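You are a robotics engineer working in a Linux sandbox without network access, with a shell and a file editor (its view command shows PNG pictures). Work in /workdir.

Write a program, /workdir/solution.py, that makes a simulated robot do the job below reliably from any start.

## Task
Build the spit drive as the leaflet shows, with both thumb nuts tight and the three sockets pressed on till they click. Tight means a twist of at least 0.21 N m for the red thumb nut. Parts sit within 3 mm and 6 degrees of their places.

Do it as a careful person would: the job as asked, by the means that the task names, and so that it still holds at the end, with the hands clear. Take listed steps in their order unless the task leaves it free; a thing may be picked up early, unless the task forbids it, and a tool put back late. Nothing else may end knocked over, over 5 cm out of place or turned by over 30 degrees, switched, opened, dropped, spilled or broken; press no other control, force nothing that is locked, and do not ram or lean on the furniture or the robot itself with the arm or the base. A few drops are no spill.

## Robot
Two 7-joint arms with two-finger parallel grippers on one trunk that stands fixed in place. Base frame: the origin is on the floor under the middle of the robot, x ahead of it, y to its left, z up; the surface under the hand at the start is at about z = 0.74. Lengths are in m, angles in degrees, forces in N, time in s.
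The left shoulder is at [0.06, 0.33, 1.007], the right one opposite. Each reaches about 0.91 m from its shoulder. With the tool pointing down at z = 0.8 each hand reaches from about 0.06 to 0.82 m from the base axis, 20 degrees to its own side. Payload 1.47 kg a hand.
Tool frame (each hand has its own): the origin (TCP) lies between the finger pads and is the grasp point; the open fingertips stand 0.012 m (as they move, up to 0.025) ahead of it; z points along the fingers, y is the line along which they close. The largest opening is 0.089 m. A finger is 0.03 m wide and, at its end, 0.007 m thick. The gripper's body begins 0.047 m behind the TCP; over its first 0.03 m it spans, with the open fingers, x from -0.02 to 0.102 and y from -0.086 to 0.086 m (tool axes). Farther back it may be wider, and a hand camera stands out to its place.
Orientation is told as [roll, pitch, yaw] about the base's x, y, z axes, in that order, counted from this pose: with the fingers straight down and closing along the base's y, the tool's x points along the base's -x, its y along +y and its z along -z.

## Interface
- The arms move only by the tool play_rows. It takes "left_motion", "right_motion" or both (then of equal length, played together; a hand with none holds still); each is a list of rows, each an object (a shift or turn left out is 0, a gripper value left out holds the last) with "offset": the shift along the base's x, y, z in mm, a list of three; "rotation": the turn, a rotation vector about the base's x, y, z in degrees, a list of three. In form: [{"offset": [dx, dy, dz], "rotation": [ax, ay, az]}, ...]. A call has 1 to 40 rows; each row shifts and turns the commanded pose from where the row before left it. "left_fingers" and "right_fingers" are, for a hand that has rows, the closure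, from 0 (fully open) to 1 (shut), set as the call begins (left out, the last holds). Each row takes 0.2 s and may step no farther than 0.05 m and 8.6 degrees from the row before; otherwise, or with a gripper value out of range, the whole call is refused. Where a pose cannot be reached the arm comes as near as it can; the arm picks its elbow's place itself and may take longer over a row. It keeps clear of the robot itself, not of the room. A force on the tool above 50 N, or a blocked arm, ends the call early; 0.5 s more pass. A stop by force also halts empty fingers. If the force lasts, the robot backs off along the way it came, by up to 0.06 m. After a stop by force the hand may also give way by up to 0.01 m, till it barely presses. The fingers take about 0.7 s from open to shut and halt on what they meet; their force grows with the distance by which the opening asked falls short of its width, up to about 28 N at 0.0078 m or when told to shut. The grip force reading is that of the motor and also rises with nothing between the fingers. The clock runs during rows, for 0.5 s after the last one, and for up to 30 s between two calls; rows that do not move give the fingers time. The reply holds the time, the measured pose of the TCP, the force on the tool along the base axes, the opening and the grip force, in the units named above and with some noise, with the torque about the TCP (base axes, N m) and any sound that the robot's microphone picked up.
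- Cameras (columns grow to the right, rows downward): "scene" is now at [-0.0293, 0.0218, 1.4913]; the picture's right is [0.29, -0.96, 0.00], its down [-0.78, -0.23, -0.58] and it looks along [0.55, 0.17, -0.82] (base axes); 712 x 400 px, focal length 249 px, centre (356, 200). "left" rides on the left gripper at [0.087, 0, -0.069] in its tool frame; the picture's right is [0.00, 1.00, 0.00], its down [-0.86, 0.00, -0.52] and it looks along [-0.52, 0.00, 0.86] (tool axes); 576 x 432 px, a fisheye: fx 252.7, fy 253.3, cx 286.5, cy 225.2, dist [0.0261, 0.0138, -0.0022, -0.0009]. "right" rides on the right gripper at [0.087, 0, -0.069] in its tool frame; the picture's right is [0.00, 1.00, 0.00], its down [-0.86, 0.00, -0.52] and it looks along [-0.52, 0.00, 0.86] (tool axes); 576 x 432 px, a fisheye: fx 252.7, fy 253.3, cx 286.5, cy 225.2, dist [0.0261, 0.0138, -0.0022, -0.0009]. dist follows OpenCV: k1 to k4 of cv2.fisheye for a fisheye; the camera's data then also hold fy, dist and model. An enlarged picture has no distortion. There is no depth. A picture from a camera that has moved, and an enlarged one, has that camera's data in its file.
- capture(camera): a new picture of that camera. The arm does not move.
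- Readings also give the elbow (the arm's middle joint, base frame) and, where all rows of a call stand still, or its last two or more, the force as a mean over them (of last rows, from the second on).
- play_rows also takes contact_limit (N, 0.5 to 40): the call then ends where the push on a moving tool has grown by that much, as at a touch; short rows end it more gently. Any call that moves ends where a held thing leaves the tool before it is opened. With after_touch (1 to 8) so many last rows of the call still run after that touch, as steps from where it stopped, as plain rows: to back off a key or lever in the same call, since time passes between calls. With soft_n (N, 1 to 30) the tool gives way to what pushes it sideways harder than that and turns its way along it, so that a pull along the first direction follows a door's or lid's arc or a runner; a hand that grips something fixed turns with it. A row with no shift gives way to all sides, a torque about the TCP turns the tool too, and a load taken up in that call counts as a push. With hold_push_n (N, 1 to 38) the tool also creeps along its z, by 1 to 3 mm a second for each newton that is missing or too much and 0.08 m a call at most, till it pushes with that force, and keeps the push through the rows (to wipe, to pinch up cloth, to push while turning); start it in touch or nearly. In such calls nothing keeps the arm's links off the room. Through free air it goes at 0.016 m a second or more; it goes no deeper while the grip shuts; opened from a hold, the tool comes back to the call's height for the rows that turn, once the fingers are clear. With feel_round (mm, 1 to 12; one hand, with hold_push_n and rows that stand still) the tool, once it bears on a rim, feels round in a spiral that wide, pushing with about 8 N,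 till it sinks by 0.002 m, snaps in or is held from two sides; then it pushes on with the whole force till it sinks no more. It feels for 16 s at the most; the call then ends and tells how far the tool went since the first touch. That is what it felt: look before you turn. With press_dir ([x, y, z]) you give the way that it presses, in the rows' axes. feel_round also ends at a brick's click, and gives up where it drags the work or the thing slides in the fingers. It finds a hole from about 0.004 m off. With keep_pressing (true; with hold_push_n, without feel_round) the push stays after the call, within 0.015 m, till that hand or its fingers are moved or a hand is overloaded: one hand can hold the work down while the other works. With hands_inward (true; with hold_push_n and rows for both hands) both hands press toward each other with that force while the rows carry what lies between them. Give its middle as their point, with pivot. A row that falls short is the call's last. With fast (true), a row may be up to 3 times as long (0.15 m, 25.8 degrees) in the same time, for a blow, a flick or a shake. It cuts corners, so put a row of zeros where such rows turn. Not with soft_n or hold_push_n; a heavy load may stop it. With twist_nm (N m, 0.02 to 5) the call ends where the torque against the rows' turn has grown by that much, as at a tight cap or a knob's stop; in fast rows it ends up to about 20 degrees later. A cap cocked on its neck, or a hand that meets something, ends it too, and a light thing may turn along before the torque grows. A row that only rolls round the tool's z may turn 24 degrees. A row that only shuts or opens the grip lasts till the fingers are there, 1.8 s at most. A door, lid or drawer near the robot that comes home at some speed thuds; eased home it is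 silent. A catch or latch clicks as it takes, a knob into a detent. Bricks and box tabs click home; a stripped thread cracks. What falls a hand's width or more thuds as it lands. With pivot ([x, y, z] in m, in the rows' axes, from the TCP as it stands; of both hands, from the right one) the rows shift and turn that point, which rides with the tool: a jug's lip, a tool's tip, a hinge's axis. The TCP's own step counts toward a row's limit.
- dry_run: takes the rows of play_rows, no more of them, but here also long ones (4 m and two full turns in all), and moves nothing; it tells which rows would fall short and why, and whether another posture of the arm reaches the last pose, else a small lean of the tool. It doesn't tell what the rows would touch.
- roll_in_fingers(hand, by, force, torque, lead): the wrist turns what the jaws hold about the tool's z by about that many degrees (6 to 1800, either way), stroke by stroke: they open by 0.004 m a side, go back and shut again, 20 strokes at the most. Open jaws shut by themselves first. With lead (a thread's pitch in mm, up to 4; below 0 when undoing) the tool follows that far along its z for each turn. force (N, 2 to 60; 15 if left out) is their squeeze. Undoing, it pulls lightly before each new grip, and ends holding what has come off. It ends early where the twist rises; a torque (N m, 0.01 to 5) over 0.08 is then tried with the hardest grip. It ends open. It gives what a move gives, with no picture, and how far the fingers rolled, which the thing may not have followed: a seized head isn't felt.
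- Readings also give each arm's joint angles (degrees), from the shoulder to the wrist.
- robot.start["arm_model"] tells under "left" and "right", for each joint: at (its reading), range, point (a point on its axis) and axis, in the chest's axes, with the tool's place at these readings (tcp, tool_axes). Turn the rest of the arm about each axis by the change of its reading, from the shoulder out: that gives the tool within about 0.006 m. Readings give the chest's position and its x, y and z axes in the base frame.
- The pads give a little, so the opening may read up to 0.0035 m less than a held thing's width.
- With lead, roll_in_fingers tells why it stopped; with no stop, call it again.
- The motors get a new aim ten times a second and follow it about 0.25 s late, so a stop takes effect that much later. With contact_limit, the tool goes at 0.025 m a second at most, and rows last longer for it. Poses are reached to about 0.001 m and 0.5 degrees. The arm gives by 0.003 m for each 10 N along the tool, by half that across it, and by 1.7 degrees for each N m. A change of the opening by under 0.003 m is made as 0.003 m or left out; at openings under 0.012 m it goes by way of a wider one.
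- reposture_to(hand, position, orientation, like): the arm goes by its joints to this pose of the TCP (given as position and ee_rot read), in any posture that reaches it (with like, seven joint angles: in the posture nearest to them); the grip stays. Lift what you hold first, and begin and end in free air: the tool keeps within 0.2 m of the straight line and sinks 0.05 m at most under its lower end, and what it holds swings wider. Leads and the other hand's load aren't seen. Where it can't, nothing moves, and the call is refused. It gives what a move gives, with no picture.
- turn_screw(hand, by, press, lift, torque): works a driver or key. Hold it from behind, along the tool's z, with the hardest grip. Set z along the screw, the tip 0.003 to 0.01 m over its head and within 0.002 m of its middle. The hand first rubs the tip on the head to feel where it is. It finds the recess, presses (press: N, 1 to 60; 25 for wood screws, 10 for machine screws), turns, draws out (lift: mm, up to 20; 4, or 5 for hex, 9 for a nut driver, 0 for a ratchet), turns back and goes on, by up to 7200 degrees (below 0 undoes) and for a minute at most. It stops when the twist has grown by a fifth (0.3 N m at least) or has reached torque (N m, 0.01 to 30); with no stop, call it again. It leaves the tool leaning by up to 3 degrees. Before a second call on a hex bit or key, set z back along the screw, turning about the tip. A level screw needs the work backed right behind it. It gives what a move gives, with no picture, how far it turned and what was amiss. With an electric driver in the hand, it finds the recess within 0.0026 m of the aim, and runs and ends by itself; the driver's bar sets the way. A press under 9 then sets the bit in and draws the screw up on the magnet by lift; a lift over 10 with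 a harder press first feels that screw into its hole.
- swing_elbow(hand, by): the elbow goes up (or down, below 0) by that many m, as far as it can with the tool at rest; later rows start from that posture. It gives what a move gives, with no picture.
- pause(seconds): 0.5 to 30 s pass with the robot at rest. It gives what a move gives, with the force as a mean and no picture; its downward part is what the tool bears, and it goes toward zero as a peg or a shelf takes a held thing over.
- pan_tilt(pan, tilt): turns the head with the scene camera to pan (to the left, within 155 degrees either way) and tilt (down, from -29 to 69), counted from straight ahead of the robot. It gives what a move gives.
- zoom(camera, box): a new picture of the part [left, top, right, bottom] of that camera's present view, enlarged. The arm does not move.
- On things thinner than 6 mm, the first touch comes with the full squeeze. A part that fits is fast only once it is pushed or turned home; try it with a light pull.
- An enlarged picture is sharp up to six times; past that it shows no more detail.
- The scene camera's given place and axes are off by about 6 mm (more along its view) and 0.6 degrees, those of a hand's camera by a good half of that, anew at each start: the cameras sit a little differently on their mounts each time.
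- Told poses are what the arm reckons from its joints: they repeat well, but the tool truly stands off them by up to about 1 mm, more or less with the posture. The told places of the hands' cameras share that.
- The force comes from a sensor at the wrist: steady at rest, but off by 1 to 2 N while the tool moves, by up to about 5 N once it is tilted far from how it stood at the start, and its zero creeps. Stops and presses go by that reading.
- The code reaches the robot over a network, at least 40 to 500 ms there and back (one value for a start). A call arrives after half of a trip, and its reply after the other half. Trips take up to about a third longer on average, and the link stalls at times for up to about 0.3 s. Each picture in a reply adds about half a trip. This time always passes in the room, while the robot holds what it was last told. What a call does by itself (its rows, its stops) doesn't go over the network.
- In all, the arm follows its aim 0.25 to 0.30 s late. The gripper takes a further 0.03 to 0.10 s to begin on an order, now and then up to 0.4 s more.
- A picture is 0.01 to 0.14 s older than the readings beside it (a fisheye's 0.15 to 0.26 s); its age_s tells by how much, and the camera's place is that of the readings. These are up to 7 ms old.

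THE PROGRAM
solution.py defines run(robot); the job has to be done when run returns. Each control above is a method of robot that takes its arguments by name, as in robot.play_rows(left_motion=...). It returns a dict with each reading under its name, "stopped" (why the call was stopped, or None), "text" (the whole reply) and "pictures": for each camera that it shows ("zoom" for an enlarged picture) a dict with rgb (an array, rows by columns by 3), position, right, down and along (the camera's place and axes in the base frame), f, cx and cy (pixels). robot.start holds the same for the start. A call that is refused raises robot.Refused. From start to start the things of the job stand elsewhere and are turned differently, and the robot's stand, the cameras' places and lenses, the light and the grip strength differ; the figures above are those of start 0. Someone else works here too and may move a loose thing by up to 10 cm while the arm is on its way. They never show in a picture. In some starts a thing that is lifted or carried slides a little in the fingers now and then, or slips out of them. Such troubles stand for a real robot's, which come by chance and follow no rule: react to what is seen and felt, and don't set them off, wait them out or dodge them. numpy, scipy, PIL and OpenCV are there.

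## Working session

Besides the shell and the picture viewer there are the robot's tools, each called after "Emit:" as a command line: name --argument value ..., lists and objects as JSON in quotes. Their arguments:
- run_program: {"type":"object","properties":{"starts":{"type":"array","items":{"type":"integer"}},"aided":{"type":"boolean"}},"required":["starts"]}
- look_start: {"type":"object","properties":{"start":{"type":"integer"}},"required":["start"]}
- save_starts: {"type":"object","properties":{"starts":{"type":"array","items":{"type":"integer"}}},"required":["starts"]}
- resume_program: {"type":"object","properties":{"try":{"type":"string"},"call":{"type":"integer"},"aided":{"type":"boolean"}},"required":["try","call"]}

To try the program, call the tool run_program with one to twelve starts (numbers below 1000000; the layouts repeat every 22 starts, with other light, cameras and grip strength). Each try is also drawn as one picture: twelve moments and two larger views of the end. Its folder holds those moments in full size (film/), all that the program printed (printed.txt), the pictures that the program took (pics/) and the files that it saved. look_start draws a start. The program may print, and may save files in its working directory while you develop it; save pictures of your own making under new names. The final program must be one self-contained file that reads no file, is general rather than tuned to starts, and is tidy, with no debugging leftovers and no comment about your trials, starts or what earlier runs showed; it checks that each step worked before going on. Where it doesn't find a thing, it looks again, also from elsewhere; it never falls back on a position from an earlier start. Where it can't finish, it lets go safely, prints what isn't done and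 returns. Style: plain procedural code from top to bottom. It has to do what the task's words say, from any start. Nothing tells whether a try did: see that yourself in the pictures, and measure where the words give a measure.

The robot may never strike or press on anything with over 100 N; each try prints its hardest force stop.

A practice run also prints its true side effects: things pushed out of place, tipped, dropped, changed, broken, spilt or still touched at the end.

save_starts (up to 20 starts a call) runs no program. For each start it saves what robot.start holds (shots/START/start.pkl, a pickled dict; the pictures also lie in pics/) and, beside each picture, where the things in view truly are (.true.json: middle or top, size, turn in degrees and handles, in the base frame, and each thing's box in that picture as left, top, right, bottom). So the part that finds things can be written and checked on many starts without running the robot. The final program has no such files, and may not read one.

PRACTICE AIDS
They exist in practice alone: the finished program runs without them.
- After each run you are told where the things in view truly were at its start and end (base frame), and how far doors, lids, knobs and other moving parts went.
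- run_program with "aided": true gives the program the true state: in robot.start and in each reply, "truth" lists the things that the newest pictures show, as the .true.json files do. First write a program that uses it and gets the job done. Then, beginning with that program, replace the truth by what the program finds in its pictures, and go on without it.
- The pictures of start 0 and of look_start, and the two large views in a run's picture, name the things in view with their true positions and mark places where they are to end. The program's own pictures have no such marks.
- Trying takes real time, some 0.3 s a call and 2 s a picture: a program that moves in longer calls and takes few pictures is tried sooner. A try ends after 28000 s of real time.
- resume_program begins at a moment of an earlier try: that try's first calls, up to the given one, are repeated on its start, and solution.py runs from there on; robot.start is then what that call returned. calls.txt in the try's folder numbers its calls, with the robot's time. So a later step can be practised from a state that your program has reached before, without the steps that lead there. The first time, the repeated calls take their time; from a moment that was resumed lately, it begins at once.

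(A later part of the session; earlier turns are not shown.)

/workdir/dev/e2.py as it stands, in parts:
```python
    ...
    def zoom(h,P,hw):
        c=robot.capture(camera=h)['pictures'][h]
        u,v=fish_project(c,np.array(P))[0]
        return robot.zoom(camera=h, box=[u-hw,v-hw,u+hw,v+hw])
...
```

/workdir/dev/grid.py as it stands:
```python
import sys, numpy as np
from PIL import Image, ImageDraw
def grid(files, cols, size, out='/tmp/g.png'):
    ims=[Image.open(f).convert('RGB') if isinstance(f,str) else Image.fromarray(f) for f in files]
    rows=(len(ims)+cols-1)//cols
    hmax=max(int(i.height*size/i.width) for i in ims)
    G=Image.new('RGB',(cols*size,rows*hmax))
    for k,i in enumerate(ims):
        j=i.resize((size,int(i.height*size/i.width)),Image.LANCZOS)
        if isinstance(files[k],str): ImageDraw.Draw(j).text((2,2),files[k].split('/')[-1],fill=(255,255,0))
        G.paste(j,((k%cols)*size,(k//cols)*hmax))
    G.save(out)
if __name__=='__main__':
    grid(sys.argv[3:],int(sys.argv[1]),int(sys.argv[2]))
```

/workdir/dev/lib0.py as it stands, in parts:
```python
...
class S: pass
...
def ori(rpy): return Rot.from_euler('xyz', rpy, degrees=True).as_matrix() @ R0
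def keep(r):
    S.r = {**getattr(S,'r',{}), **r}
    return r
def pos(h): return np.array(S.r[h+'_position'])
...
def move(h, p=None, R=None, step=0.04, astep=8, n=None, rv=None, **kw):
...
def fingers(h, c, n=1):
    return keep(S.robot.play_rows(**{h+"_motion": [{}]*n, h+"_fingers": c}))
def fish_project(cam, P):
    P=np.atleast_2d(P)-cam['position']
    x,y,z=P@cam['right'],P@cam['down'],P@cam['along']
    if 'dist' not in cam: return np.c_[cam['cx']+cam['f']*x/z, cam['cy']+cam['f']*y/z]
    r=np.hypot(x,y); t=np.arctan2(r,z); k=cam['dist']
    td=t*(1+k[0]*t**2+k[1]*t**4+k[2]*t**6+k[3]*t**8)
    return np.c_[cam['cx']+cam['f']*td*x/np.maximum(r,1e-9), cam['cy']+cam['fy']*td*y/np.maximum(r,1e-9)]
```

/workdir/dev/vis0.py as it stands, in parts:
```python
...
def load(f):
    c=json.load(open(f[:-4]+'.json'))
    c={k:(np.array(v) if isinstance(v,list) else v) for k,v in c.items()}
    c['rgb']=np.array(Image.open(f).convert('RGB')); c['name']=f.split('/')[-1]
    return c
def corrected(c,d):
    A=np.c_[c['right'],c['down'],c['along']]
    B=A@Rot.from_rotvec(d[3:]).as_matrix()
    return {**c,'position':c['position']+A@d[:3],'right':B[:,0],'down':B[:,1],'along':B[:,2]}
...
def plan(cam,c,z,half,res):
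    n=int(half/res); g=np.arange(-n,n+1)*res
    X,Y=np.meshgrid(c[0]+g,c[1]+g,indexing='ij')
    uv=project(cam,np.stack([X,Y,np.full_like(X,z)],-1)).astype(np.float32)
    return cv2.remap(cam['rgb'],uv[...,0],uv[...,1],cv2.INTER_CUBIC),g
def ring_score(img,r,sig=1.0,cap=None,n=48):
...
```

Emit:
run_program --starts '[1]' --aided true

```text
start 1: the program ran to its end; ended at 116 s after 64 calls; force stops 0; side effects: none; picture: runs/006_start1/film.png
truly, at the start (base frame, m): large brass gear middle [0.679, 0.399, 0.763], turned 138.0 degrees; large brass gear middle [0.386, 0.447, 0.763], turned 22.0 degrees; large brass gear middle [0.419, 0.264, 0.763], turned -146.0 degrees; small white gear middle [0.381, -0.272, 0.752], turned -88.0 degrees; spacer sleeve middle [0.25, 0.33, 0.753], turned -174.0 degrees; small white gear middle [0.472, -0.347, 0.752], turned -38.0 degrees; spacer sleeve middle [0.365, 0.166, 0.753], turned 57.0 degrees; blue bearing bar middle [0.29, -0.094, 0.758], turned -89.0 degrees; red thumb nut middle [0.321, -0.438, 0.749], turned -130.0 degrees; red thumb nut middle [0.601, -0.272, 0.749], turned -14.0 degrees; black spit socket middle [0.415, -0.132, 0.756], turned 170.0 degrees; black spit socket middle [0.536, -0.254, 0.756], turned 138.0 degrees; black spit socket middle [0.59, -0.412, 0.756], turned 166.0 degrees; bar rest middle [0.29, -0.094, 0.747], turned -89.0 degrees; leaflet middle [0.772, -0.082, 0.873], turned -83.0 degrees
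truly, at the end (base frame, m): large brass gear middle [0.679, 0.399, 0.763], turned 138.0 degrees; large brass gear middle [0.386, 0.447, 0.763], turned 22.0 degrees; large brass gear middle [0.419, 0.264, 0.763], turned -146.0 degrees; small white gear middle [0.381, -0.272, 0.752], turned -88.0 degrees; spacer sleeve middle [0.25, 0.33, 0.753], turned -174.0 degrees; small white gear middle [0.472, -0.347, 0.752], turned -38.0 degrees; spacer sleeve middle [0.365, 0.166, 0.753], turned 57.0 degrees; blue bearing bar middle [0.29, -0.094, 0.758], turned -89.0 degrees; red thumb nut middle [0.321, -0.438, 0.749], turned -130.0 degrees; red thumb nut middle [0.601, -0.272, 0.749], turned -14.0 degrees; black spit socket middle [0.415, -0.132, 0.756], turned 170.0 degrees; black spit socket middle [0.536, -0.254, 0.756], turned 138.0 degrees; black spit socket middle [0.59, -0.412, 0.756], turned 166.0 degrees; bar rest middle [0.29, -0.094, 0.747], turned -89.0 degrees
e tool got
1 0.0 [0.5402, 0.3605, 0.7645] [0.0, -0.1, 0.0] [0.5402, 0.3594, 0.7645] [-0.1, -0.1, -0.2] 23.0
clock: 61.5
left_position: [0.5402, 0.3605, 0.7645]
left_ee_rot: [0.0, -0.1, 0.0]
left_force: [0.0, -0.1, 0.0]
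left_moment: [0.01, -0.01, 0.0]
left_opening: 0.0
left_finger_force: 23.0
left_joint angles: [-29.0, 24.0, 25.0, 125.6, -18.1, 33.6, -170.7]
left_elbow: [0.213, 0.3892, 1.2552]
right_position: [0.3502, -0.4489, 1.1003]
right_ee_rot: [-0.1, 0.1, 0.0]
right_force: [-0.2, 0.1, 0.4]
right_moment: [0.0, -0.03, 0.0]
right_opening: 0.0889
right_finger_force: 0.0
right_joint angles: [60.4, -59.6, -43.0, 120.0, -38.0, 107.2, -157.7]
right_elbow: [-0.0241, -0.5512, 1.1879]
left joints allow a turn about the tool's z of: [30.0, -360.0]
chest position: [0.0001, -0.0, 1.007]
chest axes: [[1.0, 0.0, 0.0], [0.0, 1.0, 0.0], [0.0, 0.0, 1.0]]
head pan, tilt: [1.9, 55.0]
stopped in row 6 (left hand): the force on the tool changed by as much as was asked; the commanded pose now lies on the row's line, as far along as the tool got ['stopped', 'text', 'clock', 'left_position', 'left_ee_rot', 'left_force', 'left_moment', 'left_opening', 'left_finger_force', 'left_joint angles', 'left_elbow', 'right_position', 'right_ee_rot', 'right_force', 'right_moment', 'right_opening', 'right_finger_force', 'right_joint angles', 'right_elbow', "left joints allow a turn about the tool's z of", 'chest position', 'chest axes', 'head pan, tilt', 'stopped in row 6 (left hand)', 'truth', 'pictures']
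stopped stopped in row 10 (left hand): the force on the tool changed by as much as was asked; the commanded pose now lies on the row's line, as far along as the tool got
[0.505, 0.1, 0.83] [0.5055, 0.1007, 0.8143] [-0.5, 0.4, 0.0]
stopped stopped in row 11 (left hand): the force on the tool changed by as much as was asked; the commanded pose now lies on the row's line, as far along as the tool got
[0.4757, 0.0732, 0.85] [0.4757, 0.0735, 0.8342] [-0.4, -0.2, 0.0]
stopped stopped in row 10 (left hand): the force on the tool changed by as much as was asked; the commanded pose now lies on the row's line, as far along as the tool got
[0.476, 0.1379, 0.88] [0.4767, 0.1382, 0.8644] [-0.3, -0.1, -0.2]
[0.2618, -0.0383, 1.0809] [-90.2, 54.8, 1.7] 0.0889
[0.2618, -0.0383, 1.0809] [-90.2, 54.8, 1.7] 0.0283
[0.2615, -0.0383, 1.0814] [-90.2, -35.0, 2.2] 0.0889
[0.2615, -0.0383, 1.0814] [-90.2, -35.0, 2.2] 0.0289
['stopped', 'text', '4.00 times; it has an f, cx and cy of its own', 'truth', 'pictures']
```

```bash
cd /workdir; grep -v '^stopped' runs/006_start1/printed.txt | head -7; python3 dev/grid.py 2 712 runs/006_start1/pics/*zoom.png; cat runs/006_start1/pics/*zoom.json | head -c 300
```

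```text
0 0.0889 [0.54, 0.3604, 0.7521] [0.1, 0.2, 0.7] [0.5401, 0.3603, 0.7521] [0.0, 0.2, 0.3] 0.1
0.25 0.0668 [0.5397, 0.3603, 0.7594] [0.2, 0.1, 0.4] [0.5397, 0.3603, 0.7594] [0.4, -0.2, 0.3] 0.1
0.5 0.0439 [0.5405, 0.3601, 0.7636] [-0.1, 0.1, 0.7] [0.5404, 0.3601, 0.7636] [-0.1, 0.3, 0.5] 0.0
0.62 0.0341 [0.541, 0.3598, 0.7646] [0.3, 0.2, 0.2] [0.5409, 0.3598, 0.7646] [0.0, 0.5, 0.4] 0.1
0.75 0.0221 [0.5396, 0.3607, 0.7652] [0.0, -0.1, 0.5] [0.5396, 0.3607, 0.7652] [-0.3, -0.3, 0.1] 0.1
0.85 0.0127 [0.5403, 0.3601, 0.7654] [-0.1, 0.5, 0.0] [0.5402, 0.3601, 0.7655] [0.0, 0.3, -0.3] 0.0
1 0.0 [0.5402, 0.3605, 0.7645] [0.0, -0.1, 0.0] [0.5402, 0.3594, 0.7645] [-0.1, -0.1, -0.2] 23.0
{"position": [-0.0266, 0.0025, 1.4908], "right": [0.0328, -0.9995, 0.0], "down": [-0.8186, -0.0268, -0.5737], "along": [0.5734, 0.0188, -0.819], "f": 977.0, "cx": 440.0, "cy": 200.0, "age_s": 0.036}{"position": [-0.0266, 0.0025, 1.4908], "right": [0.0328, -0.9995, 0.0], "down": [-0.8186, -0.0268, -0
```

View /tmp/g.png

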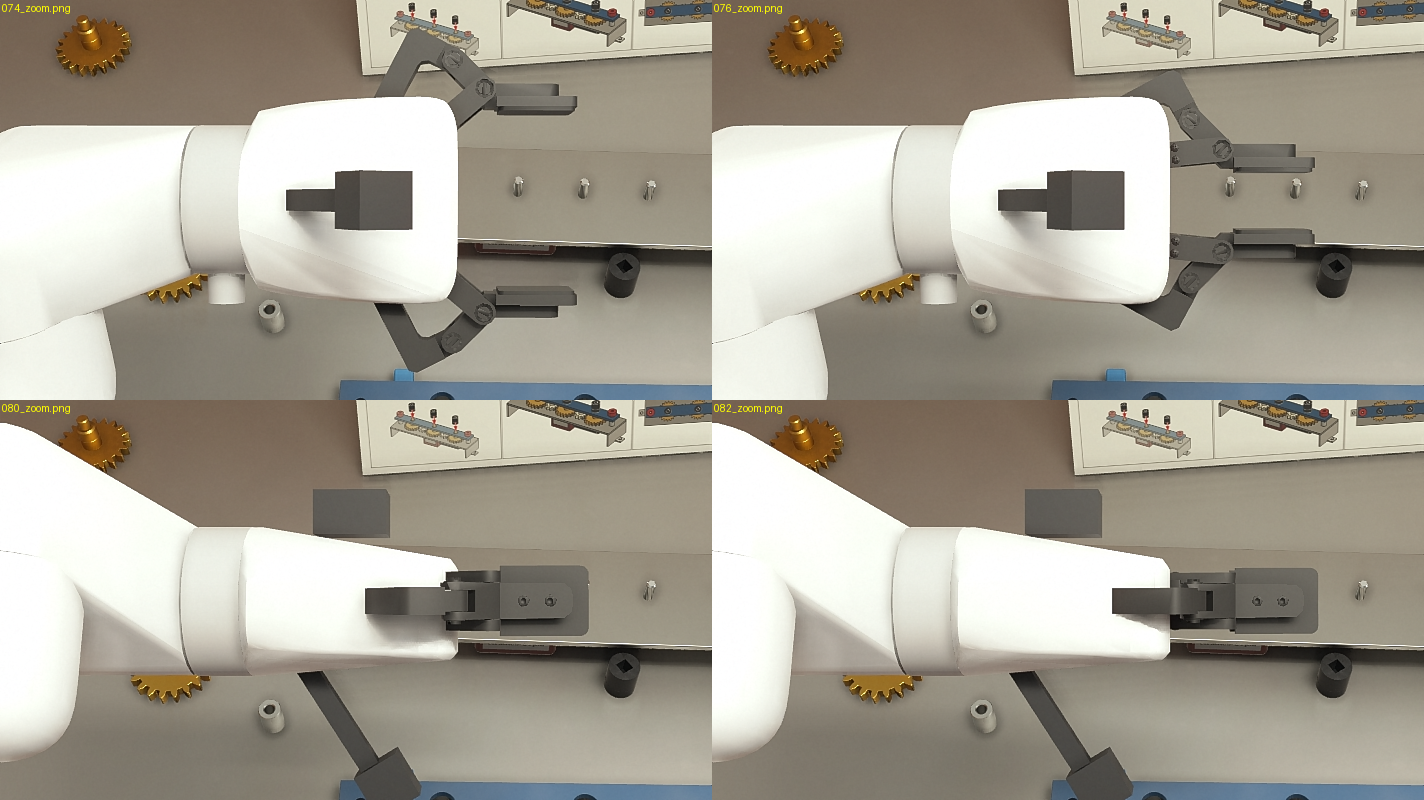

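```bash
cd /workdir
cat > dev/e4.py <<'EOF'
C=np.array([0.4753,-0.0402]); U=np.array([0.0035,1.0]); PHI=89.8
def show(tag,h,r): print(tag,r[h+'_position'],r[h+'_ee_rot'],'F',r[h+'_force'],'M',r[h+'_moment'],'w',r[h+'_opening'],r[h+'_finger_force'],(r['stopped'] or '')[:40],[l for l in r['text'].split('\n') if 'sound' in l or 'click' in l])
def exact(h,p,R):
    move(h,p,R); return move(h,p,R)
def zoomat(h,P,hw):
    c=S.robot.capture(camera=h)['pictures'][h]
    u,v=fish_project(c,np.array(P))[0]
    return S.robot.zoom(camera=h, box=[u-hw,v-hw,u+hw,v+hw])
def carry(h,t,dia,gz,s,top,seat,yaw0,dyaw,off=(0,0),look=False):
    x,y=t['centre'][:2]
    R=ori([0,0,yaw0]); R2=ori([0,0,yaw0+dyaw])
    move(h,[*pos(h)[:2],0.93]); move(h,[x,y,0.93],R,**{h+'_fingers':1-(dia+20)/88.9})
    exact(h,[x,y,0.82],R); exact(h,[x,y,0.74+gz],R)
    show('grip',h,fingers(h,1))
    show('lift',h,move(h,[x,y,0.93]))
    q=C+s*U+np.array(off)/1000
    move(h,[*q,0.93],R2)
    if look:
        zoomat(h,pos(h)-[0,0,gz-0.015],100)
    show('hover',h,exact(h,[*q,top+gz+0.004],R2))
    r=move(h,[*q,seat+gz-0.003],step=0.003,contact_limit=6); show('down %.1f'%((r[h+'_position'][2]-seat-gz)*1000),h,r)
    fingers(h,1-(dia+12)/88.9)
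    r=move(h,[*q,0.93]); 
    tr=[u for u in S.robot.zoom(camera='scene',box=[310,150,450,230])['truth'] if u['name']==t['name'] and np.hypot(*(np.array(u['centre'][:2])-q))<0.03]
    print('   ->',q,[(u['centre'],u['yaw'],u['tilt']) for u in tr])
def run(robot):
    S.robot=robot; keep(robot.start); T=robot.start['truth']
    g=lambda n:[t for t in T if n in t['name']]
    move('right',[0.35,-0.45,1.1])
    wrap=lambda a,p:(a+p/2)%p-p/2
    for t,s,off in zip(g('brass'),(-0.1132,0,0.1132),((0,0),(1.2,0),(0,-2))):
        carry('left',t,18,0.038,s,0.81,0.79,60,wrap(PHI-t['yaw'],18),off,s==0)
    move('left',[0.35,0.45,1.05])
    for t,s,e in zip(g('white'),(-0.0566,0.0566),(0,6)):
        carry('right',t,20,0.037,s,0.81,0.79,-60,wrap(PHI+15-t['yaw'],30)+e,look=s<0)
    move('right',[0.35,-0.45,1.05])
    for t,s,off in zip(g('sleeve'),(-0.178,0.178),((0,0),(1.5,0))):
        carry('left',t,19,0.031,s,0.84,0.79,60,0,off,s<0)
    move('left',[0.35,0.45,1.05])
    robot.zoom(camera='scene',box=[310,150,450,230])
EOF
cat dev/lib0.py dev/e4.py | sed "s/    if r\['stopped'\]: print.*//" > solution.py
```

```text
(no output)
```

Emit:
run_program --starts '[1]' --aided true

```text
start 1: the program ran to its end; ended at 201 s after 116 calls; force stops 0; side effects: none; picture: runs/007_start1/film.png
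truly, at the start (base frame, m): large brass gear middle [0.679, 0.399, 0.763], turned 138.0 degrees; large brass gear middle [0.386, 0.447, 0.763], turned 22.0 degrees; large brass gear middle [0.419, 0.264, 0.763], turned -146.0 degrees; small white gear middle [0.381, -0.272, 0.752], turned -88.0 degrees; spacer sleeve middle [0.25, 0.33, 0.753], turned -174.0 degrees; small white gear middle [0.472, -0.347, 0.752], turned -38.0 degrees; spacer sleeve middle [0.365, 0.166, 0.753], turned 57.0 degrees; blue bearing bar middle [0.29, -0.094, 0.758], turned -89.0 degrees; red thumb nut middle [0.321, -0.438, 0.749], turned -130.0 degrees; red thumb nut middle [0.601, -0.272, 0.749], turned -14.0 degrees; black spit socket middle [0.415, -0.132, 0.756], turned 170.0 degrees; black spit socket middle [0.536, -0.254, 0.756], turned 138.0 degrees; black spit socket middle [0.59, -0.412, 0.756], turned 166.0 degrees; bar rest middle [0.29, -0.094, 0.747], turned -89.0 degrees; leaflet middle [0.772, -0.082, 0.873], turned -83.0 degrees
truly, at the end (base frame, m): large brass gear middle [0.475, -0.153, 0.813], turned 143.0 degrees; large brass gear middle [0.475, -0.04, 0.813], turned 18.0 degrees; large brass gear middle [0.475, 0.073, 0.813], turned -146.0 degrees; small white gear middle [0.475, -0.097, 0.802], turned -74.0 degrees; spacer sleeve middle [0.475, -0.218, 0.803], turned 175.0 degrees; small white gear middle [0.475, 0.017, 0.802], turned -43.0 degrees; spacer sleeve middle [0.481, 0.141, 0.847], turned 35.0 degrees; blue bearing bar middle [0.29, -0.094, 0.758], turned -89.0 degrees; red thumb nut middle [0.321, -0.438, 0.749], turned -130.0 degrees; red thumb nut middle [0.601, -0.272, 0.749], turned -14.0 degrees; black spit socket middle [0.415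, -0.132, 0.756], turned 170.0 degrees; black spit socket middle [0.536, -0.254, 0.756], turned 138.0 degrees; black spit socket middle [0.59, -0.412, 0.756], turned 166.0 degrees
, 0.8521] [-0.3, -0.1, 62.0] F [-0.1, -0.3, -3.5] M [0.04, -0.01, -0.01] w 0.0195 27.9  []
down 18.1 [0.4753, 0.0722, 0.8461] [0.2, 0.2, 62.0] F [-0.2, 0.7, -3.3] M [-0.02, 0.0, 0.0] w 0.0195 28.1 stopped in row 4 (left hand): the force  []
   -> [0.4756962 0.071    ] [([0.475, 0.073, 0.813], -146.0, 0)]
grip [0.3812, -0.2715, 0.7767] [0.1, -0.3, -60.2] F [-0.6, 0.6, 0.4] M [-0.07, -0.09, 0.01] w 0.0192 28.3  []
lift [0.3811, -0.2727, 0.9304] [0.2, -0.2, -60.2] F [-0.2, 0.4, 0.0] M [-0.05, -0.04, 0.0] w 0.0192 27.8  []
hover [0.4754, -0.0964, 0.851] [0.2, -0.2, -47.2] F [-0.4, 0.2, 0.1] M [-0.03, -0.06, 0.0] w 0.0185 28.1  []
down 18.3 [0.4746, -0.0966, 0.8453] [0.2, -0.2, -47.2] F [-0.9, 0.3, 0.7] M [-0.07, -0.07, 0.01] w 0.0185 27.9 stopped in row 4 (right hand): the force []
   -> [ 0.4751019 -0.0968   ] [([0.475, -0.097, 0.802], -74.0, 0)]
grip [0.4721, -0.3473, 0.777] [0.1, 0.0, -59.8] F [-0.3, 0.2, 0.5] M [-0.01, -0.04, 0.01] w 0.0185 28.2  []
lift [0.4714, -0.3466, 0.9298] [0.1, 0.0, -59.8] F [-0.5, -0.1, -0.3] M [0.01, -0.09, 0.0] w 0.0185 28.4  []
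hover [0.4754, 0.0161, 0.8509] [0.3, -0.2, -61.2] F [-0.5, 0.4, 0.1] M [-0.04, -0.07, 0.0] w 0.0185 27.9  []
down 18.3 [0.4753, 0.0164, 0.8453] [0.2, -0.3, -61.2] F [-0.4, -0.3, 0.7] M [-0.02, -0.01, 0.01] w 0.0185 28.0 stopped in row 4 (right hand): the force []
   -> [0.4754981 0.0164   ] [([0.475, 0.017, 0.802], -43.0, 0)]
grip [0.2502, 0.3296, 0.7708] [-0.1, 0.0, 60.3] F [-0.4, 0.2, -0.3] M [-0.03, -0.07, -0.01] w 0.0187 28.3  []
lift [0.2495, 0.3301, 0.9303] [-0.1, -0.1, 60.3] F [-0.3, 0.1, -0.5] M [-0.01, -0.06, -0.01] w 0.0187 28.2  []
hover [0.4745, -0.2189, 0.8751] [0.1, -0.2, 59.9] F [-0.7, 0.3, -1.2] M [-0.03, -0.1, -0.02] w 0.0179 27.6  []
down -0.3 [0.4748, -0.2188, 0.8207] [0.0, -0.1, 59.9] F [-0.1, -0.1, -0.1] M [0.0, -0.04, -0.01] w 0.0179 27.9 stopped in row 20 (left hand): the force []
   -> [ 0.474677 -0.2182  ] [([0.475, -0.218, 0.803], 175.0, 0)]
grip [0.3651, 0.1654, 0.7716] [-0.1, -0.2, 59.9] F [-0.2, 0.4, -0.5] M [-0.06, -0.03, -0.02] w 0.0187 27.6  []
lift [0.365, 0.1663, 0.9298] [0.1, -0.3, 59.7] F [-0.3, 0.6, -1.0] M [-0.1, -0.05, -0.02] w 0.0187 27.7  []
hover [0.4783, 0.1382, 0.8753] [0.0, -0.1, 60.3] F [-0.2, -0.2, -0.3] M [0.02, -0.03, -0.02] w 0.0187 28.0  []
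down 50.6 [0.4782, 0.1381, 0.8716] [0.0, -0.1, 60.3] F [-0.7, 0.3, -0.3] M [-0.03, -0.12, -0.01] w 0.0187 28.0 stopped in row 4 (left hand): the force  []
   -> [0.477423 0.1378  ] [([0.481, 0.141, 0.847], 35.0, 35)]
```

```bash
cd /workdir; head -14 runs/007_start1/printed.txt;  python3 dev/grid.py 4 440 $(ls runs/007_start1/pics/*.png | grep -v 000_ | grep -v -e left -e right)
```

```text
grip [0.6785, 0.3993, 0.7771] [0.0, 0.0, 60.0] F [0.7, 0.0, 0.3] M [-0.06, -0.06, -0.01] w 0.0195 27.8  []
lift [0.6792, 0.3983, 0.931] [0.0, 0.0, 60.0] F [0.1, 0.1, -2.8] M [-0.01, -0.02, -0.01] w 0.0195 28.2  []
hover [0.4751, -0.1528, 0.8515] [-0.1, 0.2, 65.6] F [0.1, 0.2, -3.8] M [-0.02, 0.02, -0.01] w 0.0195 27.7  []
down -0.7 [0.4751, -0.1537, 0.8273] [-0.1, 0.2, 65.7] F [-0.2, 0.1, -0.6] M [0.17, 0.11, 0.04] w 0.0195 28.3  []
   -> [ 0.4749038 -0.1534   ] [([0.475, -0.153, 0.813], 143.0, 0)]
grip [0.3864, 0.4478, 0.7775] [0.0, -0.1, 59.7] F [0.4, 0.2, -0.3] M [-0.07, 0.08, 0.02] w 0.0195 28.2  []
lift [0.385, 0.4476, 0.9299] [0.1, -0.1, 59.7] F [0.7, 0.5, -3.2] M [-0.06, 0.1, -0.01] w 0.0195 27.2  []
hover [0.4765, -0.0395, 0.8513] [-0.1, -0.1, 55.9] F [-0.5, 0.2, -3.6] M [-0.04, -0.08, 0.0] w 0.0195 28.2  []
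down 17.4 [0.4759, -0.04, 0.8454] [0.1, 0.0, 55.9] F [-0.7, 0.4, -3.0] M [-0.03, 0.0, -0.01] w 0.0195 27.7 stopped in row 4 (left hand): the force  []
   -> [ 0.4765 -0.0402] [([0.475, -0.04, 0.813], 18.0, 0)]
grip [0.4194, 0.263, 0.7777] [-0.1, -0.3, 60.0] F [-0.5, 0.1, 0.6] M [0.11, 0.09, 0.02] w 0.0195 28.2  []
lift [0.4181, 0.2648, 0.9301] [-0.1, -0.3, 60.1] F [0.3, 0.0, -3.5] M [-0.01, 0.05, -0.01] w 0.0195 27.4  []
hover [0.4751, 0.071, 0.8521] [-0.3, -0.1, 62.0] F [-0.1, -0.3, -3.5] M [0.04, -0.01, -0.01] w 0.0195 27.9  []
down 18.1 [0.4753, 0.0722, 0.8461] [0.2, 0.2, 62.0] F [-0.2, 0.7, -3.3] M [-0.02, 0.0, 0.0] w 0.0195 28.1 stopped in row 4 (left hand): the force  []
```

View /tmp/g.png

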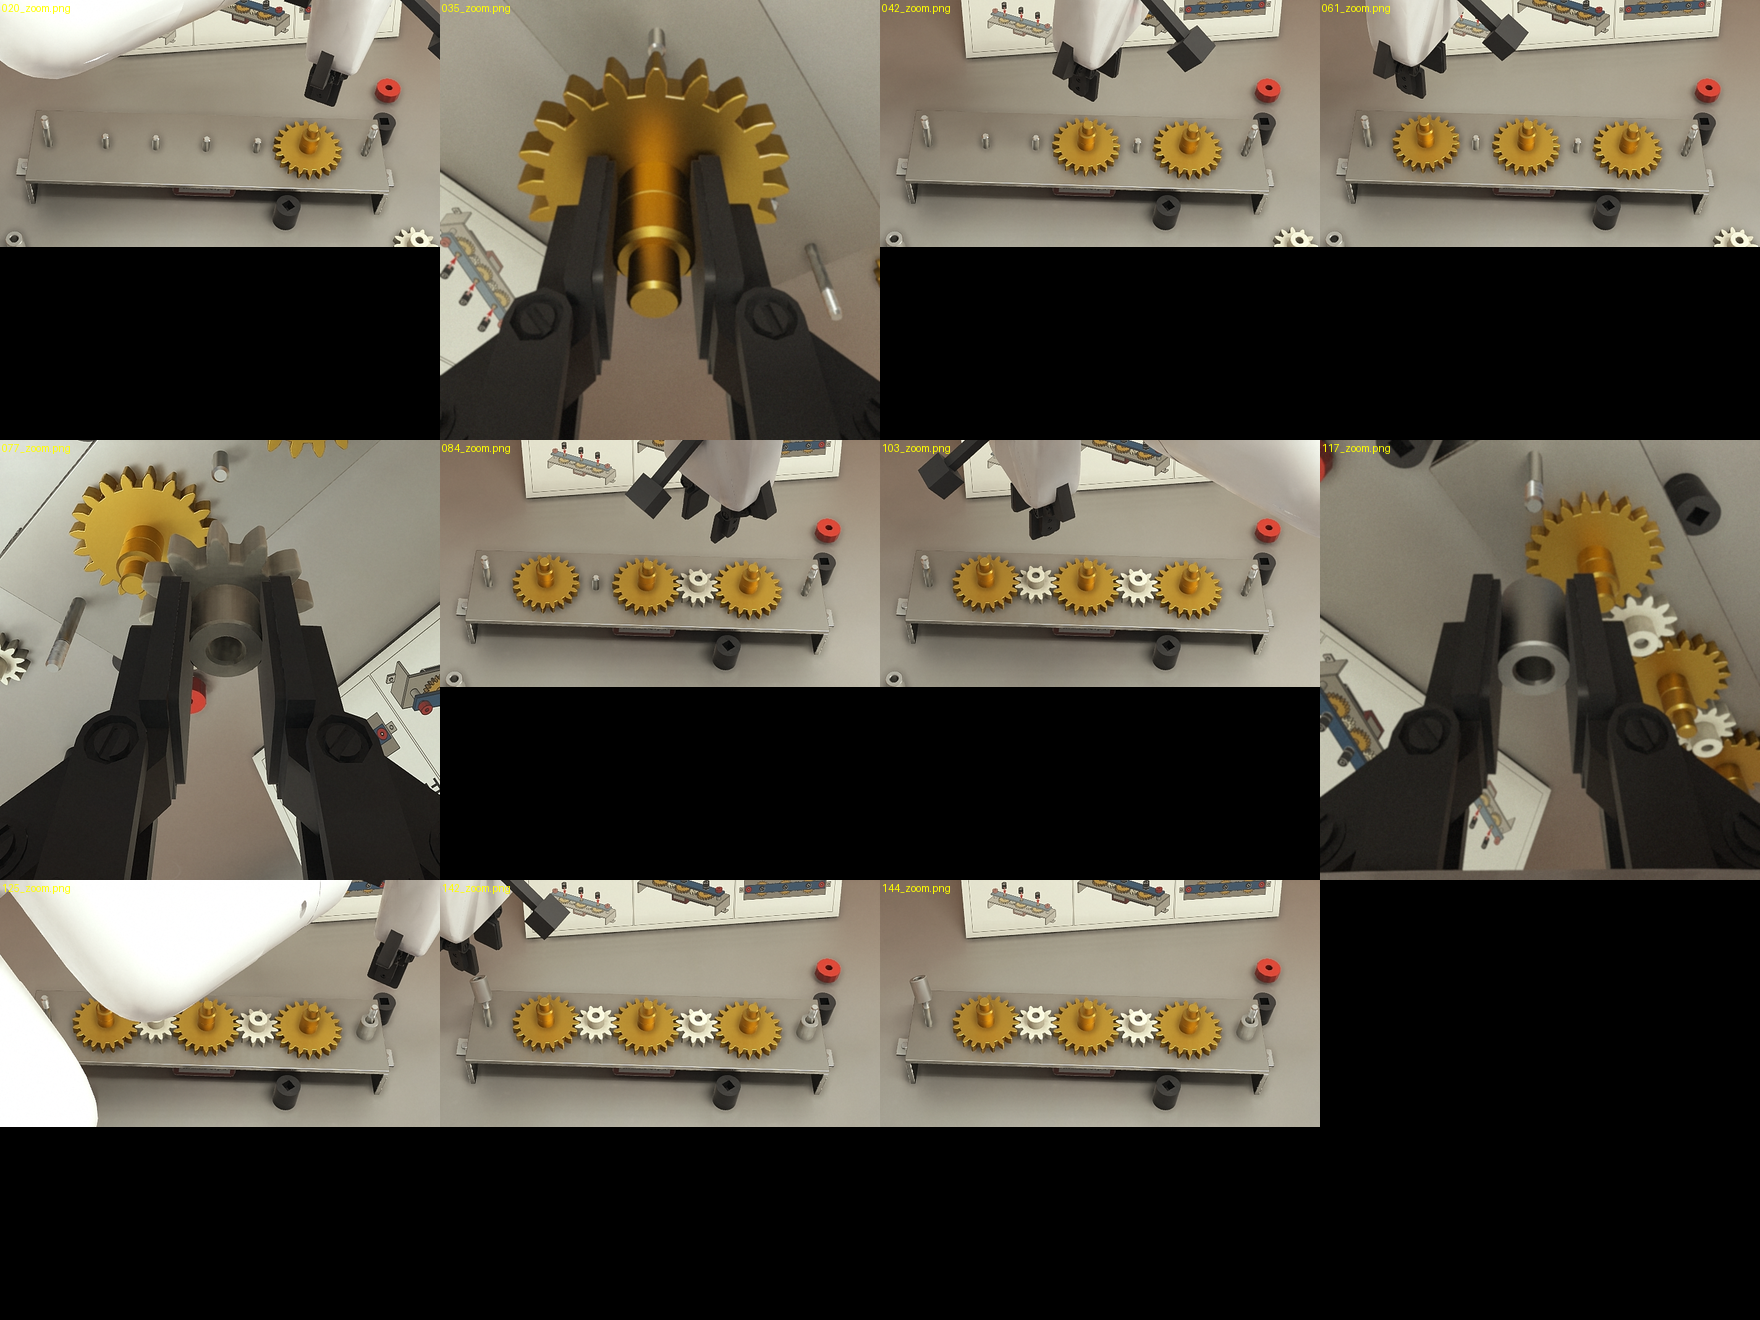

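```bash
cd /workdir; sed -n 22,32p runs/007_start1/calls.txt; cat > dev/e5.py <<'EOF'
C=np.array([0.4753,-0.0402]); U=np.array([0.0035,1.0]); PHI=89.8
def show(tag,h,r): print(tag,r['clock'],r[h+'_position'],r[h+'_ee_rot'],'F',r[h+'_force'],'M',r[h+'_moment'],(r['stopped'] or '')[:60],r['text'].split('head pan')[1].split('\n')[1:] if not r['stopped'] else '')
def run(robot):
    S.robot=robot; keep(robot.start); h='left'
    R=ori([0,0,56])
    print(robot.start['text'][:120])
    P=np.array([*C,0.851])
    for i in range(4):
        r=move(h,P,R); print('corr',np.round((pos(h)-P)*1000,1),r[h+'_ee_rot'])
    for i in range(3):
        r=fingers(h,1); print('still',np.round((pos(h)-P)*1000,1),r[h+'_ee_rot'])
    for d in (0.3,0.3,0.3,0.3,-0.3,-0.3,-0.3,-0.3):
        r=keep(robot.play_rows(left_motion=[{'offset':[d,0,0]}])); print('step',d,np.round((pos(h)-P)*1000,1),r[h+'_ee_rot'])
    def home(off):
        move(h,[*pos(h)[:2],0.851],step=0.01); 
        move(h,P+np.r_[off,0]/1000,R); move(h,P+np.r_[off,0]/1000,R); print('  at',np.round((pos(h)-P)*1000,1))
    for off in ((0,0),(1.3,0),(0,-1.3)):
        home(off)
        show('soft %s'%(off,),h,move(h,pos(h)-[0,0,0.026],step=0.002,contact_limit=12,soft_n=1))
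    for off in ((1.3,0),(0,-2.5)):
        home(off)
        move(h,pos(h)-[0,0,0.004])
        show('feel %s'%(off,),h,keep(robot.play_rows(left_motion=[{}]*5,hold_push_n=8,feel_round=4)))
    for off in ((-1.3,0),):
        home(off)
        move(h,pos(h)-[0,0,0.004])
        show('push+soft %s'%(off,),h,keep(robot.play_rows(left_motion=[{}]*15,hold_push_n=8,soft_n=1)))
EOF
cat dev/lib0.py dev/e5.py | sed "s/    if r\['stopped'\]: print.*//" > solution.py
```

```text
22 41.4 s play_rows
23 42.8 s play_rows
24 44.6 s play_rows
25 48.2 s play_rows
26 48.7 s capture
27 49.3 s zoom
28 51.0 s play_rows
29 52.1 s play_rows
30 53.9 s play_rows
31 55.4 s play_rows
32 56.9 s play_rows
```

Emit:
resume_program --try "runs/007_start1" --call 29 --aided true

```text
start 1: the program ran to its end; ended at 120 s after 42 calls; force stops 0; side effects: sd gear1 is still touched; picture: runs/008_start1/film.png
truly, at the start (base frame, m): large brass gear middle [0.679, 0.399, 0.763], turned 138.0 degrees; large brass gear middle [0.386, 0.447, 0.763], turned 22.0 degrees; large brass gear middle [0.419, 0.264, 0.763], turned -146.0 degrees; small white gear middle [0.381, -0.272, 0.752], turned -88.0 degrees; spacer sleeve middle [0.25, 0.33, 0.753], turned -174.0 degrees; small white gear middle [0.472, -0.347, 0.752], turned -38.0 degrees; spacer sleeve middle [0.365, 0.166, 0.753], turned 57.0 degrees; blue bearing bar middle [0.29, -0.094, 0.758], turned -89.0 degrees; red thumb nut middle [0.321, -0.438, 0.749], turned -130.0 degrees; red thumb nut middle [0.601, -0.272, 0.749], turned -14.0 degrees; black spit socket middle [0.415, -0.132, 0.756], turned 170.0 degrees; black spit socket middle [0.536, -0.254, 0.756], turned 138.0 degrees; black spit socket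 middle [0.59, -0.412, 0.756], turned 166.0 degrees; bar rest middle [0.29, -0.094, 0.747], turned -89.0 degrees; leaflet middle [0.772, -0.082, 0.873], turned -83.0 degrees
truly, at the end (base frame, m): large brass gear middle [0.475, -0.153, 0.813], turned 143.0 degrees; large brass gear middle [0.475, -0.04, 0.813], turned 23.0 degrees; large brass gear middle [0.419, 0.264, 0.763], turned -146.0 degrees; small white gear middle [0.381, -0.272, 0.752], turned -88.0 degrees; spacer sleeve middle [0.25, 0.33, 0.753], turned -174.0 degrees; small white gear middle [0.472, -0.347, 0.752], turned -38.0 degrees; spacer sleeve middle [0.365, 0.166, 0.753], turned 57.0 degrees; blue bearing bar middle [0.29, -0.094, 0.758], turned -89.0 degrees; red thumb nut middle [0.321, -0.438, 0.749], turned -130.0 degrees; red thumb nut middle [0.601, -0.272, 0.749], turned -14.0 degrees; black spit socket middle [0.415, -0.132, 0.756], turned 170.0 degrees; black spit socket middle [0.536, -0.254, 0.756], turned 138.0 degrees; black spit socket middle [0.59, -0.412, 0.756], turned 166.0 degrees; bar rest middle [0.29, -0.094, 0.747], turned -89.0 degrees; leaflet middle [0.772, -0.082, 0.873], turned -83.0 degrees
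clock: 52.1
left_position: [0.4765, -0.0394, 0.8516]
left_ee_rot: [-0.1, -0.1, 55.9]
left_force: [-0.5, 0.2, -3.6]
left_
corr [ 0.4 -0.2 -1. ] [0.3, 0.2, 55.9]
corr [-0.6 -0.1  0.1] [-0.1, -0.2, 55.9]
corr [ 0.5 -0.1  0. ] [-0.1, -0.1, 55.9]
corr [-0.3  0.2  0.1] [0.1, 0.6, 55.9]
still [-0.2  0.1  0.1] [0.0, 0.6, 55.9]
still [-0.2  0.1  0.1] [0.0, 0.5, 55.9]
still [-0.2  0.1  0.1] [0.0, 0.5, 55.9]
step 0.3 [-0.2  0.1  0.1] [0.0, 0.5, 55.9]
step 0.3 [-0.2  0.1  0.1] [0.0, 0.5, 55.9]
step 0.3 [ 0.9  0.2 -0.2] [0.0, 0.6, 55.9]
step 0.3 [ 0.8  0.3 -0.1] [0.0, 0.6, 55.9]
step -0.3 [ 0.8  0.3 -0.1] [0.0, 0.5, 55.9]
step -0.3 [ 0.8  0.3 -0.1] [0.0, 0.5, 55.9]
step -0.3 [-0.3  0.3  0.8] [0.0, 0.6, 55.9]
step -0.3 [-0.1  0.3  0.4] [0.0, 0.6, 55.9]
  at [ 0.9 -0.6  0.5]
soft (0, 0) 76.8 [0.4756, -0.0403, 0.8446] [0.2, -0.1, 55.9] F [-0.2, 0.1, -3.8] M [-0.02, -0.03, -0.01] stopped in row 8 (left hand): the force on the tool changed  
  at [ 1.7 -0.8  0.1]
soft (1.3, 0) 82.7 [0.4756, -0.0406, 0.8452] [0.4, -0.1, 55.9] F [0.2, -0.5, -4.0] M [0.08, 0.06, -0.02] stopped in row 8 (left hand): the force on the tool changed  
  at [ 0.3 -1.8  0.4]
soft (0, -1.3) 88.7 [0.4758, -0.0414, 0.8455] [0.5, -0.1, 55.9] F [-0.6, 0.0, -3.7] M [0.06, -0.02, -0.01] stopped in row 8 (left hand): the force on the tool changed  
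  at [ 0.9 -0.2  0. ]
feel (1.3, 0) 97.6 [0.4751, -0.0397, 0.8268] [-0.2, 0.2, 55.7] F [-0.1, 0.7, -1.9] M [0.05, 0.07, -0.01] stopped in row 5 (left hand): it sank and bears again, or is 
  at [-0.3 -3.   0. ]
feel (0, -2.5) 110.8 [0.4752, -0.0399, 0.8268] [-0.1, 0.1, 56.2] F [-0.3, 0.1, -3.4] M [0.0, 0.0, 0.01] stopped in row 5 (left hand): it sank and bears again, or is 
  at [-2.5  0.   0.4]
push+soft (-1.3, 0) 120.0 [0.4754, -0.0399, 0.8266] [0.0, -0.2, 55.6] F [0.6, 0.0, 4.3] M [-0.02, 0.08, 0.0]  []
```

```bash
cd /workdir
cp /tmp/x.npy dev/x1.npy; python3 -c "
import numpy as np; print(np.load('dev/x1.npy')[:6].round(5).tolist())"
cat > dev/e6.py <<'EOF'
C=np.array([0.4753,-0.0402]); U=np.array([0.0035,1.0]); PHI=89.8
D=np.array([-0.00079,0.00331,0.00003,-0.0026,-0.0026,0.0051])
def show(tag,h,r): print(tag,r['clock'],r[h+'_position'],r[h+'_ee_rot'],'F',r[h+'_force'],'M',r[h+'_moment'],'w',r[h+'_opening'],r['text'].split('head pan')[1].split('\n')[1:])
def exact(h,p,R):
    move(h,p,R); return move(h,p,R)
def zoomat(h,P,hw):
    c=S.robot.capture(camera=h)['pictures'][h]
    u,v=fish_project(c,np.array(P))[0]
    return S.robot.zoom(camera=h, box=[u-hw,v-hw,u+hw,v+hw])['pictures']['zoom']
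def run(robot):
    S.robot=robot; keep(robot.start); h='left'
    show('touch',h,move(h,pos(h)-[0,0,0.01],step=0.002,contact_limit=3))
    show('feel',h,keep(robot.play_rows(left_motion=[{}]*5,hold_push_n=8,feel_round=4)))
    fingers(h,1-31/88.9); move(h,[*pos(h)[:2],0.95]); move(h,[0.35,0.45,1.05])
    h='right'
    c=np.array([0.29,-0.094]); u=np.array([np.cos(np.radians(91)),np.sin(np.radians(91))]); H=[]
    for s in (-0.178,0,0.178):
        q=c+s*u
        move(h,[*q,0.87],ori([0,0,-89]),right_fingers=0)
        cam=corrected(zoomat(h,[*q,0.762],70),D)
        im,g=plan(cam,q,0.762,0.02,0.0002)
        rs=np.arange(18,30,.5) if s else np.arange(45,60,.5)
        best=max(((Sc.max(),r,np.unravel_index(Sc.argmax(),Sc.shape)) for r in rs for Sc in [ring_score(im,r,1.5)]))
        H.append(q+[g[best[2][0]],g[best[2][1]]]); print(best,H[-1])
    c=(H[0]+H[2])/2; d=H[2]-H[0]; yaw=np.degrees(np.arctan2(d[1],d[0]))-180; print(c,yaw,np.linalg.norm(d))
    R=ori([0,0,yaw]); move(h,[*c,0.85],R,right_fingers=1-60/88.9); exact(h,[*c,0.80],R); exact(h,[*c,0.773],R)
    show('grip',h,fingers(h,1))
    show('lift',h,move(h,[*c,0.90]))
    zoomat(h,pos(h)-[0,0,0.011],110)
    R=ori([0,0,PHI-180]); move(h,[*C,0.90],R)
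    show('hover',h,exact(h,[*C,0.840+0.019+0.004],R))
    robot.zoom(camera='scene',box=[310,150,450,230])
    show('down',h,move(h,[*C,0.816+0.019-0.003],step=0.002,contact_limit=4))
    robot.zoom(camera='scene',box=[310,150,450,230])
    show('feel',h,keep(robot.play_rows(right_motion=[{}]*5,hold_push_n=8,feel_round=3)))
    robot.zoom(camera='scene',box=[310,150,450,230])
EOF
cat dev/lib0.py dev/vis0.py dev/e6.py | sed "s/    if r\['stopped'\]: print.*//" > solution.py
```

```text
[-0.00079, 0.00331, 3e-05, -0.00254, -0.00269, 0.00504]
```

Emit:
resume_program --try "runs/007_start1" --call 110 --aided true

```text
start 1: the program ran to its end; ended at 269 s after 31 calls; force stops 0; side effects: sd bar is still touched; picture: runs/009_start1/film.png
truly, at the start (base frame, m): large brass gear middle [0.679, 0.399, 0.763], turned 138.0 degrees; large brass gear middle [0.386, 0.447, 0.763], turned 22.0 degrees; large brass gear middle [0.419, 0.264, 0.763], turned -146.0 degrees; small white gear middle [0.381, -0.272, 0.752], turned -88.0 degrees; spacer sleeve middle [0.25, 0.33, 0.753], turned -174.0 degrees; small white gear middle [0.472, -0.347, 0.752], turned -38.0 degrees; spacer sleeve middle [0.365, 0.166, 0.753], turned 57.0 degrees; blue bearing bar middle [0.29, -0.094, 0.758], turned -89.0 degrees; red thumb nut middle [0.321, -0.438, 0.749], turned -130.0 degrees; red thumb nut middle [0.601, -0.272, 0.749], turned -14.0 degrees; black spit socket middle [0.415, -0.132, 0.756], turned 170.0 degrees; black spit socket middle [0.536, -0.254, 0.756], turned 138.0 degrees; black spit socket middle [0.59, -0.412, 0.756], turned 166.0 degrees; bar rest middle [0.29, -0.094, 0.747], turned -89.0 degrees; leaflet middle [0.772, -0.082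, 0.873], turned -83.0 degrees
truly, at the end (base frame, m): large brass gear middle [0.475, -0.153, 0.813], turned 143.0 degrees; large brass gear middle [0.475, -0.04, 0.813], turned 17.0 degrees; large brass gear middle [0.475, 0.073, 0.813], turned -146.0 degrees; small white gear middle [0.475, -0.096, 0.802], turned -75.0 degrees; spacer sleeve middle [0.475, -0.218, 0.803], turned -175.0 degrees; small white gear middle [0.475, 0.016, 0.802], turned -43.0 degrees; spacer sleeve middle [0.475, 0.138, 0.803], turned 56.0 degrees; blue bearing bar middle [0.476, -0.041, 0.82], turned -90.0 degrees; red thumb nut middle [0.601, -0.272, 0.749], turned -14.0 degrees; black spit socket middle [0.415, -0.132, 0.756], turned 170.0 degrees; black spit socket middle [0.536, -0.254, 0.756], turned 138.0 degrees; black spit socket middle [0.59, -0.412, 0.756], turned 166.0 degrees; bar rest middle [0.29, -0.094, 0.747], turned -89.0 degrees; leaflet middle [0.772, -0.082, 0.873], turned -83.0 degrees
touch 193.2 [0.4783, 0.1384, 0.8713] [0.1, -0.1, 60.1] F [-0.4, 0.5, -0.3] M [-0.07, -0.08, -0.01] w 0.0187 ["stopped in row 5 (left hand): the force on the tool changed by as much as was asked; the commanded pose now lies on the row's line, as far along as the tool got"]
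feel 202.7 [0.4747, 0.1368, 0.8211] [0.0, 0.8, 60.0] F [-0.4, 0.4, -0.5] M [-0.02, -0.06, -0.01] w 0.0187 ['stopped in row 5 (left hand): it sank and bears again, or is held from two sides; the commanded pose is now the measured one']
(np.float64(3.527681010518236), np.float64(26.0), (np.int64(104), np.int64(96))) [ 0.29390653 -0.27277289]
(np.float64(3.2908998514525023), np.float64(54.5), (np.int64(101), np.int64(93))) [ 0.2902 -0.0954]
(np.float64(3.760547329266388), np.float64(25.5), (np.int64(98), np.int64(92))) [0.28649347 0.08237289]
[ 0.2902 -0.0952] -88.80422289290162 0.35522313844807313
grip 236.4 [0.2906, -0.0945, 0.7732] [0.1, 0.5, -88.6] F [-0.4, 0.3, 0.1] M [-0.17, -0.05, 0.0] w 0.04 []
lift 238.5 [0.2904, -0.0958, 0.9] [0.1, 0.4, -88.6] F [0.1, 0.3, -2.1] M [-0.03, 0.03, 0.01] w 0.04 []
hover 244.8 [0.4748, -0.0403, 0.8634] [-0.2, -0.1, -90.2] F [-0.5, 0.0, -2.6] M [0.01, -0.09, 0.01] w 0.04 []
down 249.8 [0.4752, -0.0399, 0.835] [-0.1, 0.3, -90.2] F [-0.7, 0.0, -1.2] M [0.21, -0.08, 0.04] w 0.04 ["stopped in row 16 (right hand): the force on the tool changed by as much as was asked; the commanded pose now lies on the row's line, as far along as the tool got"]
feel 268.1 [0.4756, -0.0401, 0.8342] [-0.4, -2.1, -90.0] F [-7.8, 4.9, 5.7] M [-0.09, -0.1, -0.39] w 0.04 []
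```

```bash
cd /workdir; tail -5 runs/009_start1/calls.txt
cat > dev/e7.py <<'EOF'
C=np.array([0.4753,-0.0402]); U=np.array([0.0035,1.0]); PHI=89.8
def show(tag,h,r): print(tag,r['clock'],r[h+'_position'],r[h+'_ee_rot'],'F',r[h+'_force'],'M',r[h+'_moment'],'w',r[h+'_opening'],r['text'].split('head pan')[1].split('\n')[1:],[(t['centre'],t['yaw'],t['tilt']) for t in r.get('truth',[]) if 'nut' in t['name'] and t['centre'][2]>0.8])
def exact(h,p,R):
    move(h,p,R); return move(h,p,R)
def zoomat(h,P,hw):
    c=S.robot.capture(camera=h)['pictures'][h]
    u,v=fish_project(c,np.array(P))[0]
    return S.robot.zoom(camera=h, box=[u-hw,v-hw,u+hw,v+hw])
def run(robot):
    S.robot=robot; keep(robot.start); h='right'
    fingers(h,1-55/88.9); move(h,[*pos(h)[:2],0.93])
    c=[0.321,-0.438]; R=ori([0,0,-120])
    move(h,[*c,0.93],R,right_fingers=1-50/88.9); exact(h,[*c,0.81],R); exact(h,[*c,0.770],R)
    show('grip',h,fingers(h,1)); move(h,[*c,0.92])
    q=C-0.178*U
    move(h,[*q,0.92],R); zoomat(h,pos(h)-[0,0,0.02],60)
    show('hover',h,exact(h,[*q,0.874],R))
    show('down',h,move(h,[*q,0.86],step=0.002,contact_limit=3))
    show('push',h,keep(robot.play_rows(right_motion=[{}]*10,hold_push_n=6,soft_n=1)))
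    zoomat(h,pos(h)-[0,0,0.02],60)
    for by in (360,720,1800,1800):
        r=keep(robot.roll_in_fingers(hand=h,by=by,force=15,torque=0.3,lead=1.25)); show('roll',h,r)
        z=zoomat(h,pos(h)-[0,0,0.02],60); print([(t['centre'],t['yaw'],t['tilt']) for t in z['truth'] if 'nut' in t['name'] and t['centre'][2]>0.8])
        if 'twist' in r['text'] and 'no ' not in r['text']: print(r['text'][-400:])
EOF
cat dev/lib0.py dev/vis0.py dev/e7.py | sed "s/    if r\['stopped'\]: print.*//" > solution.py
```

```text
137 245.2 s zoom
138 249.8 s play_rows
139 250.3 s zoom
140 268.1 s play_rows
141 268.5 s zoom
```

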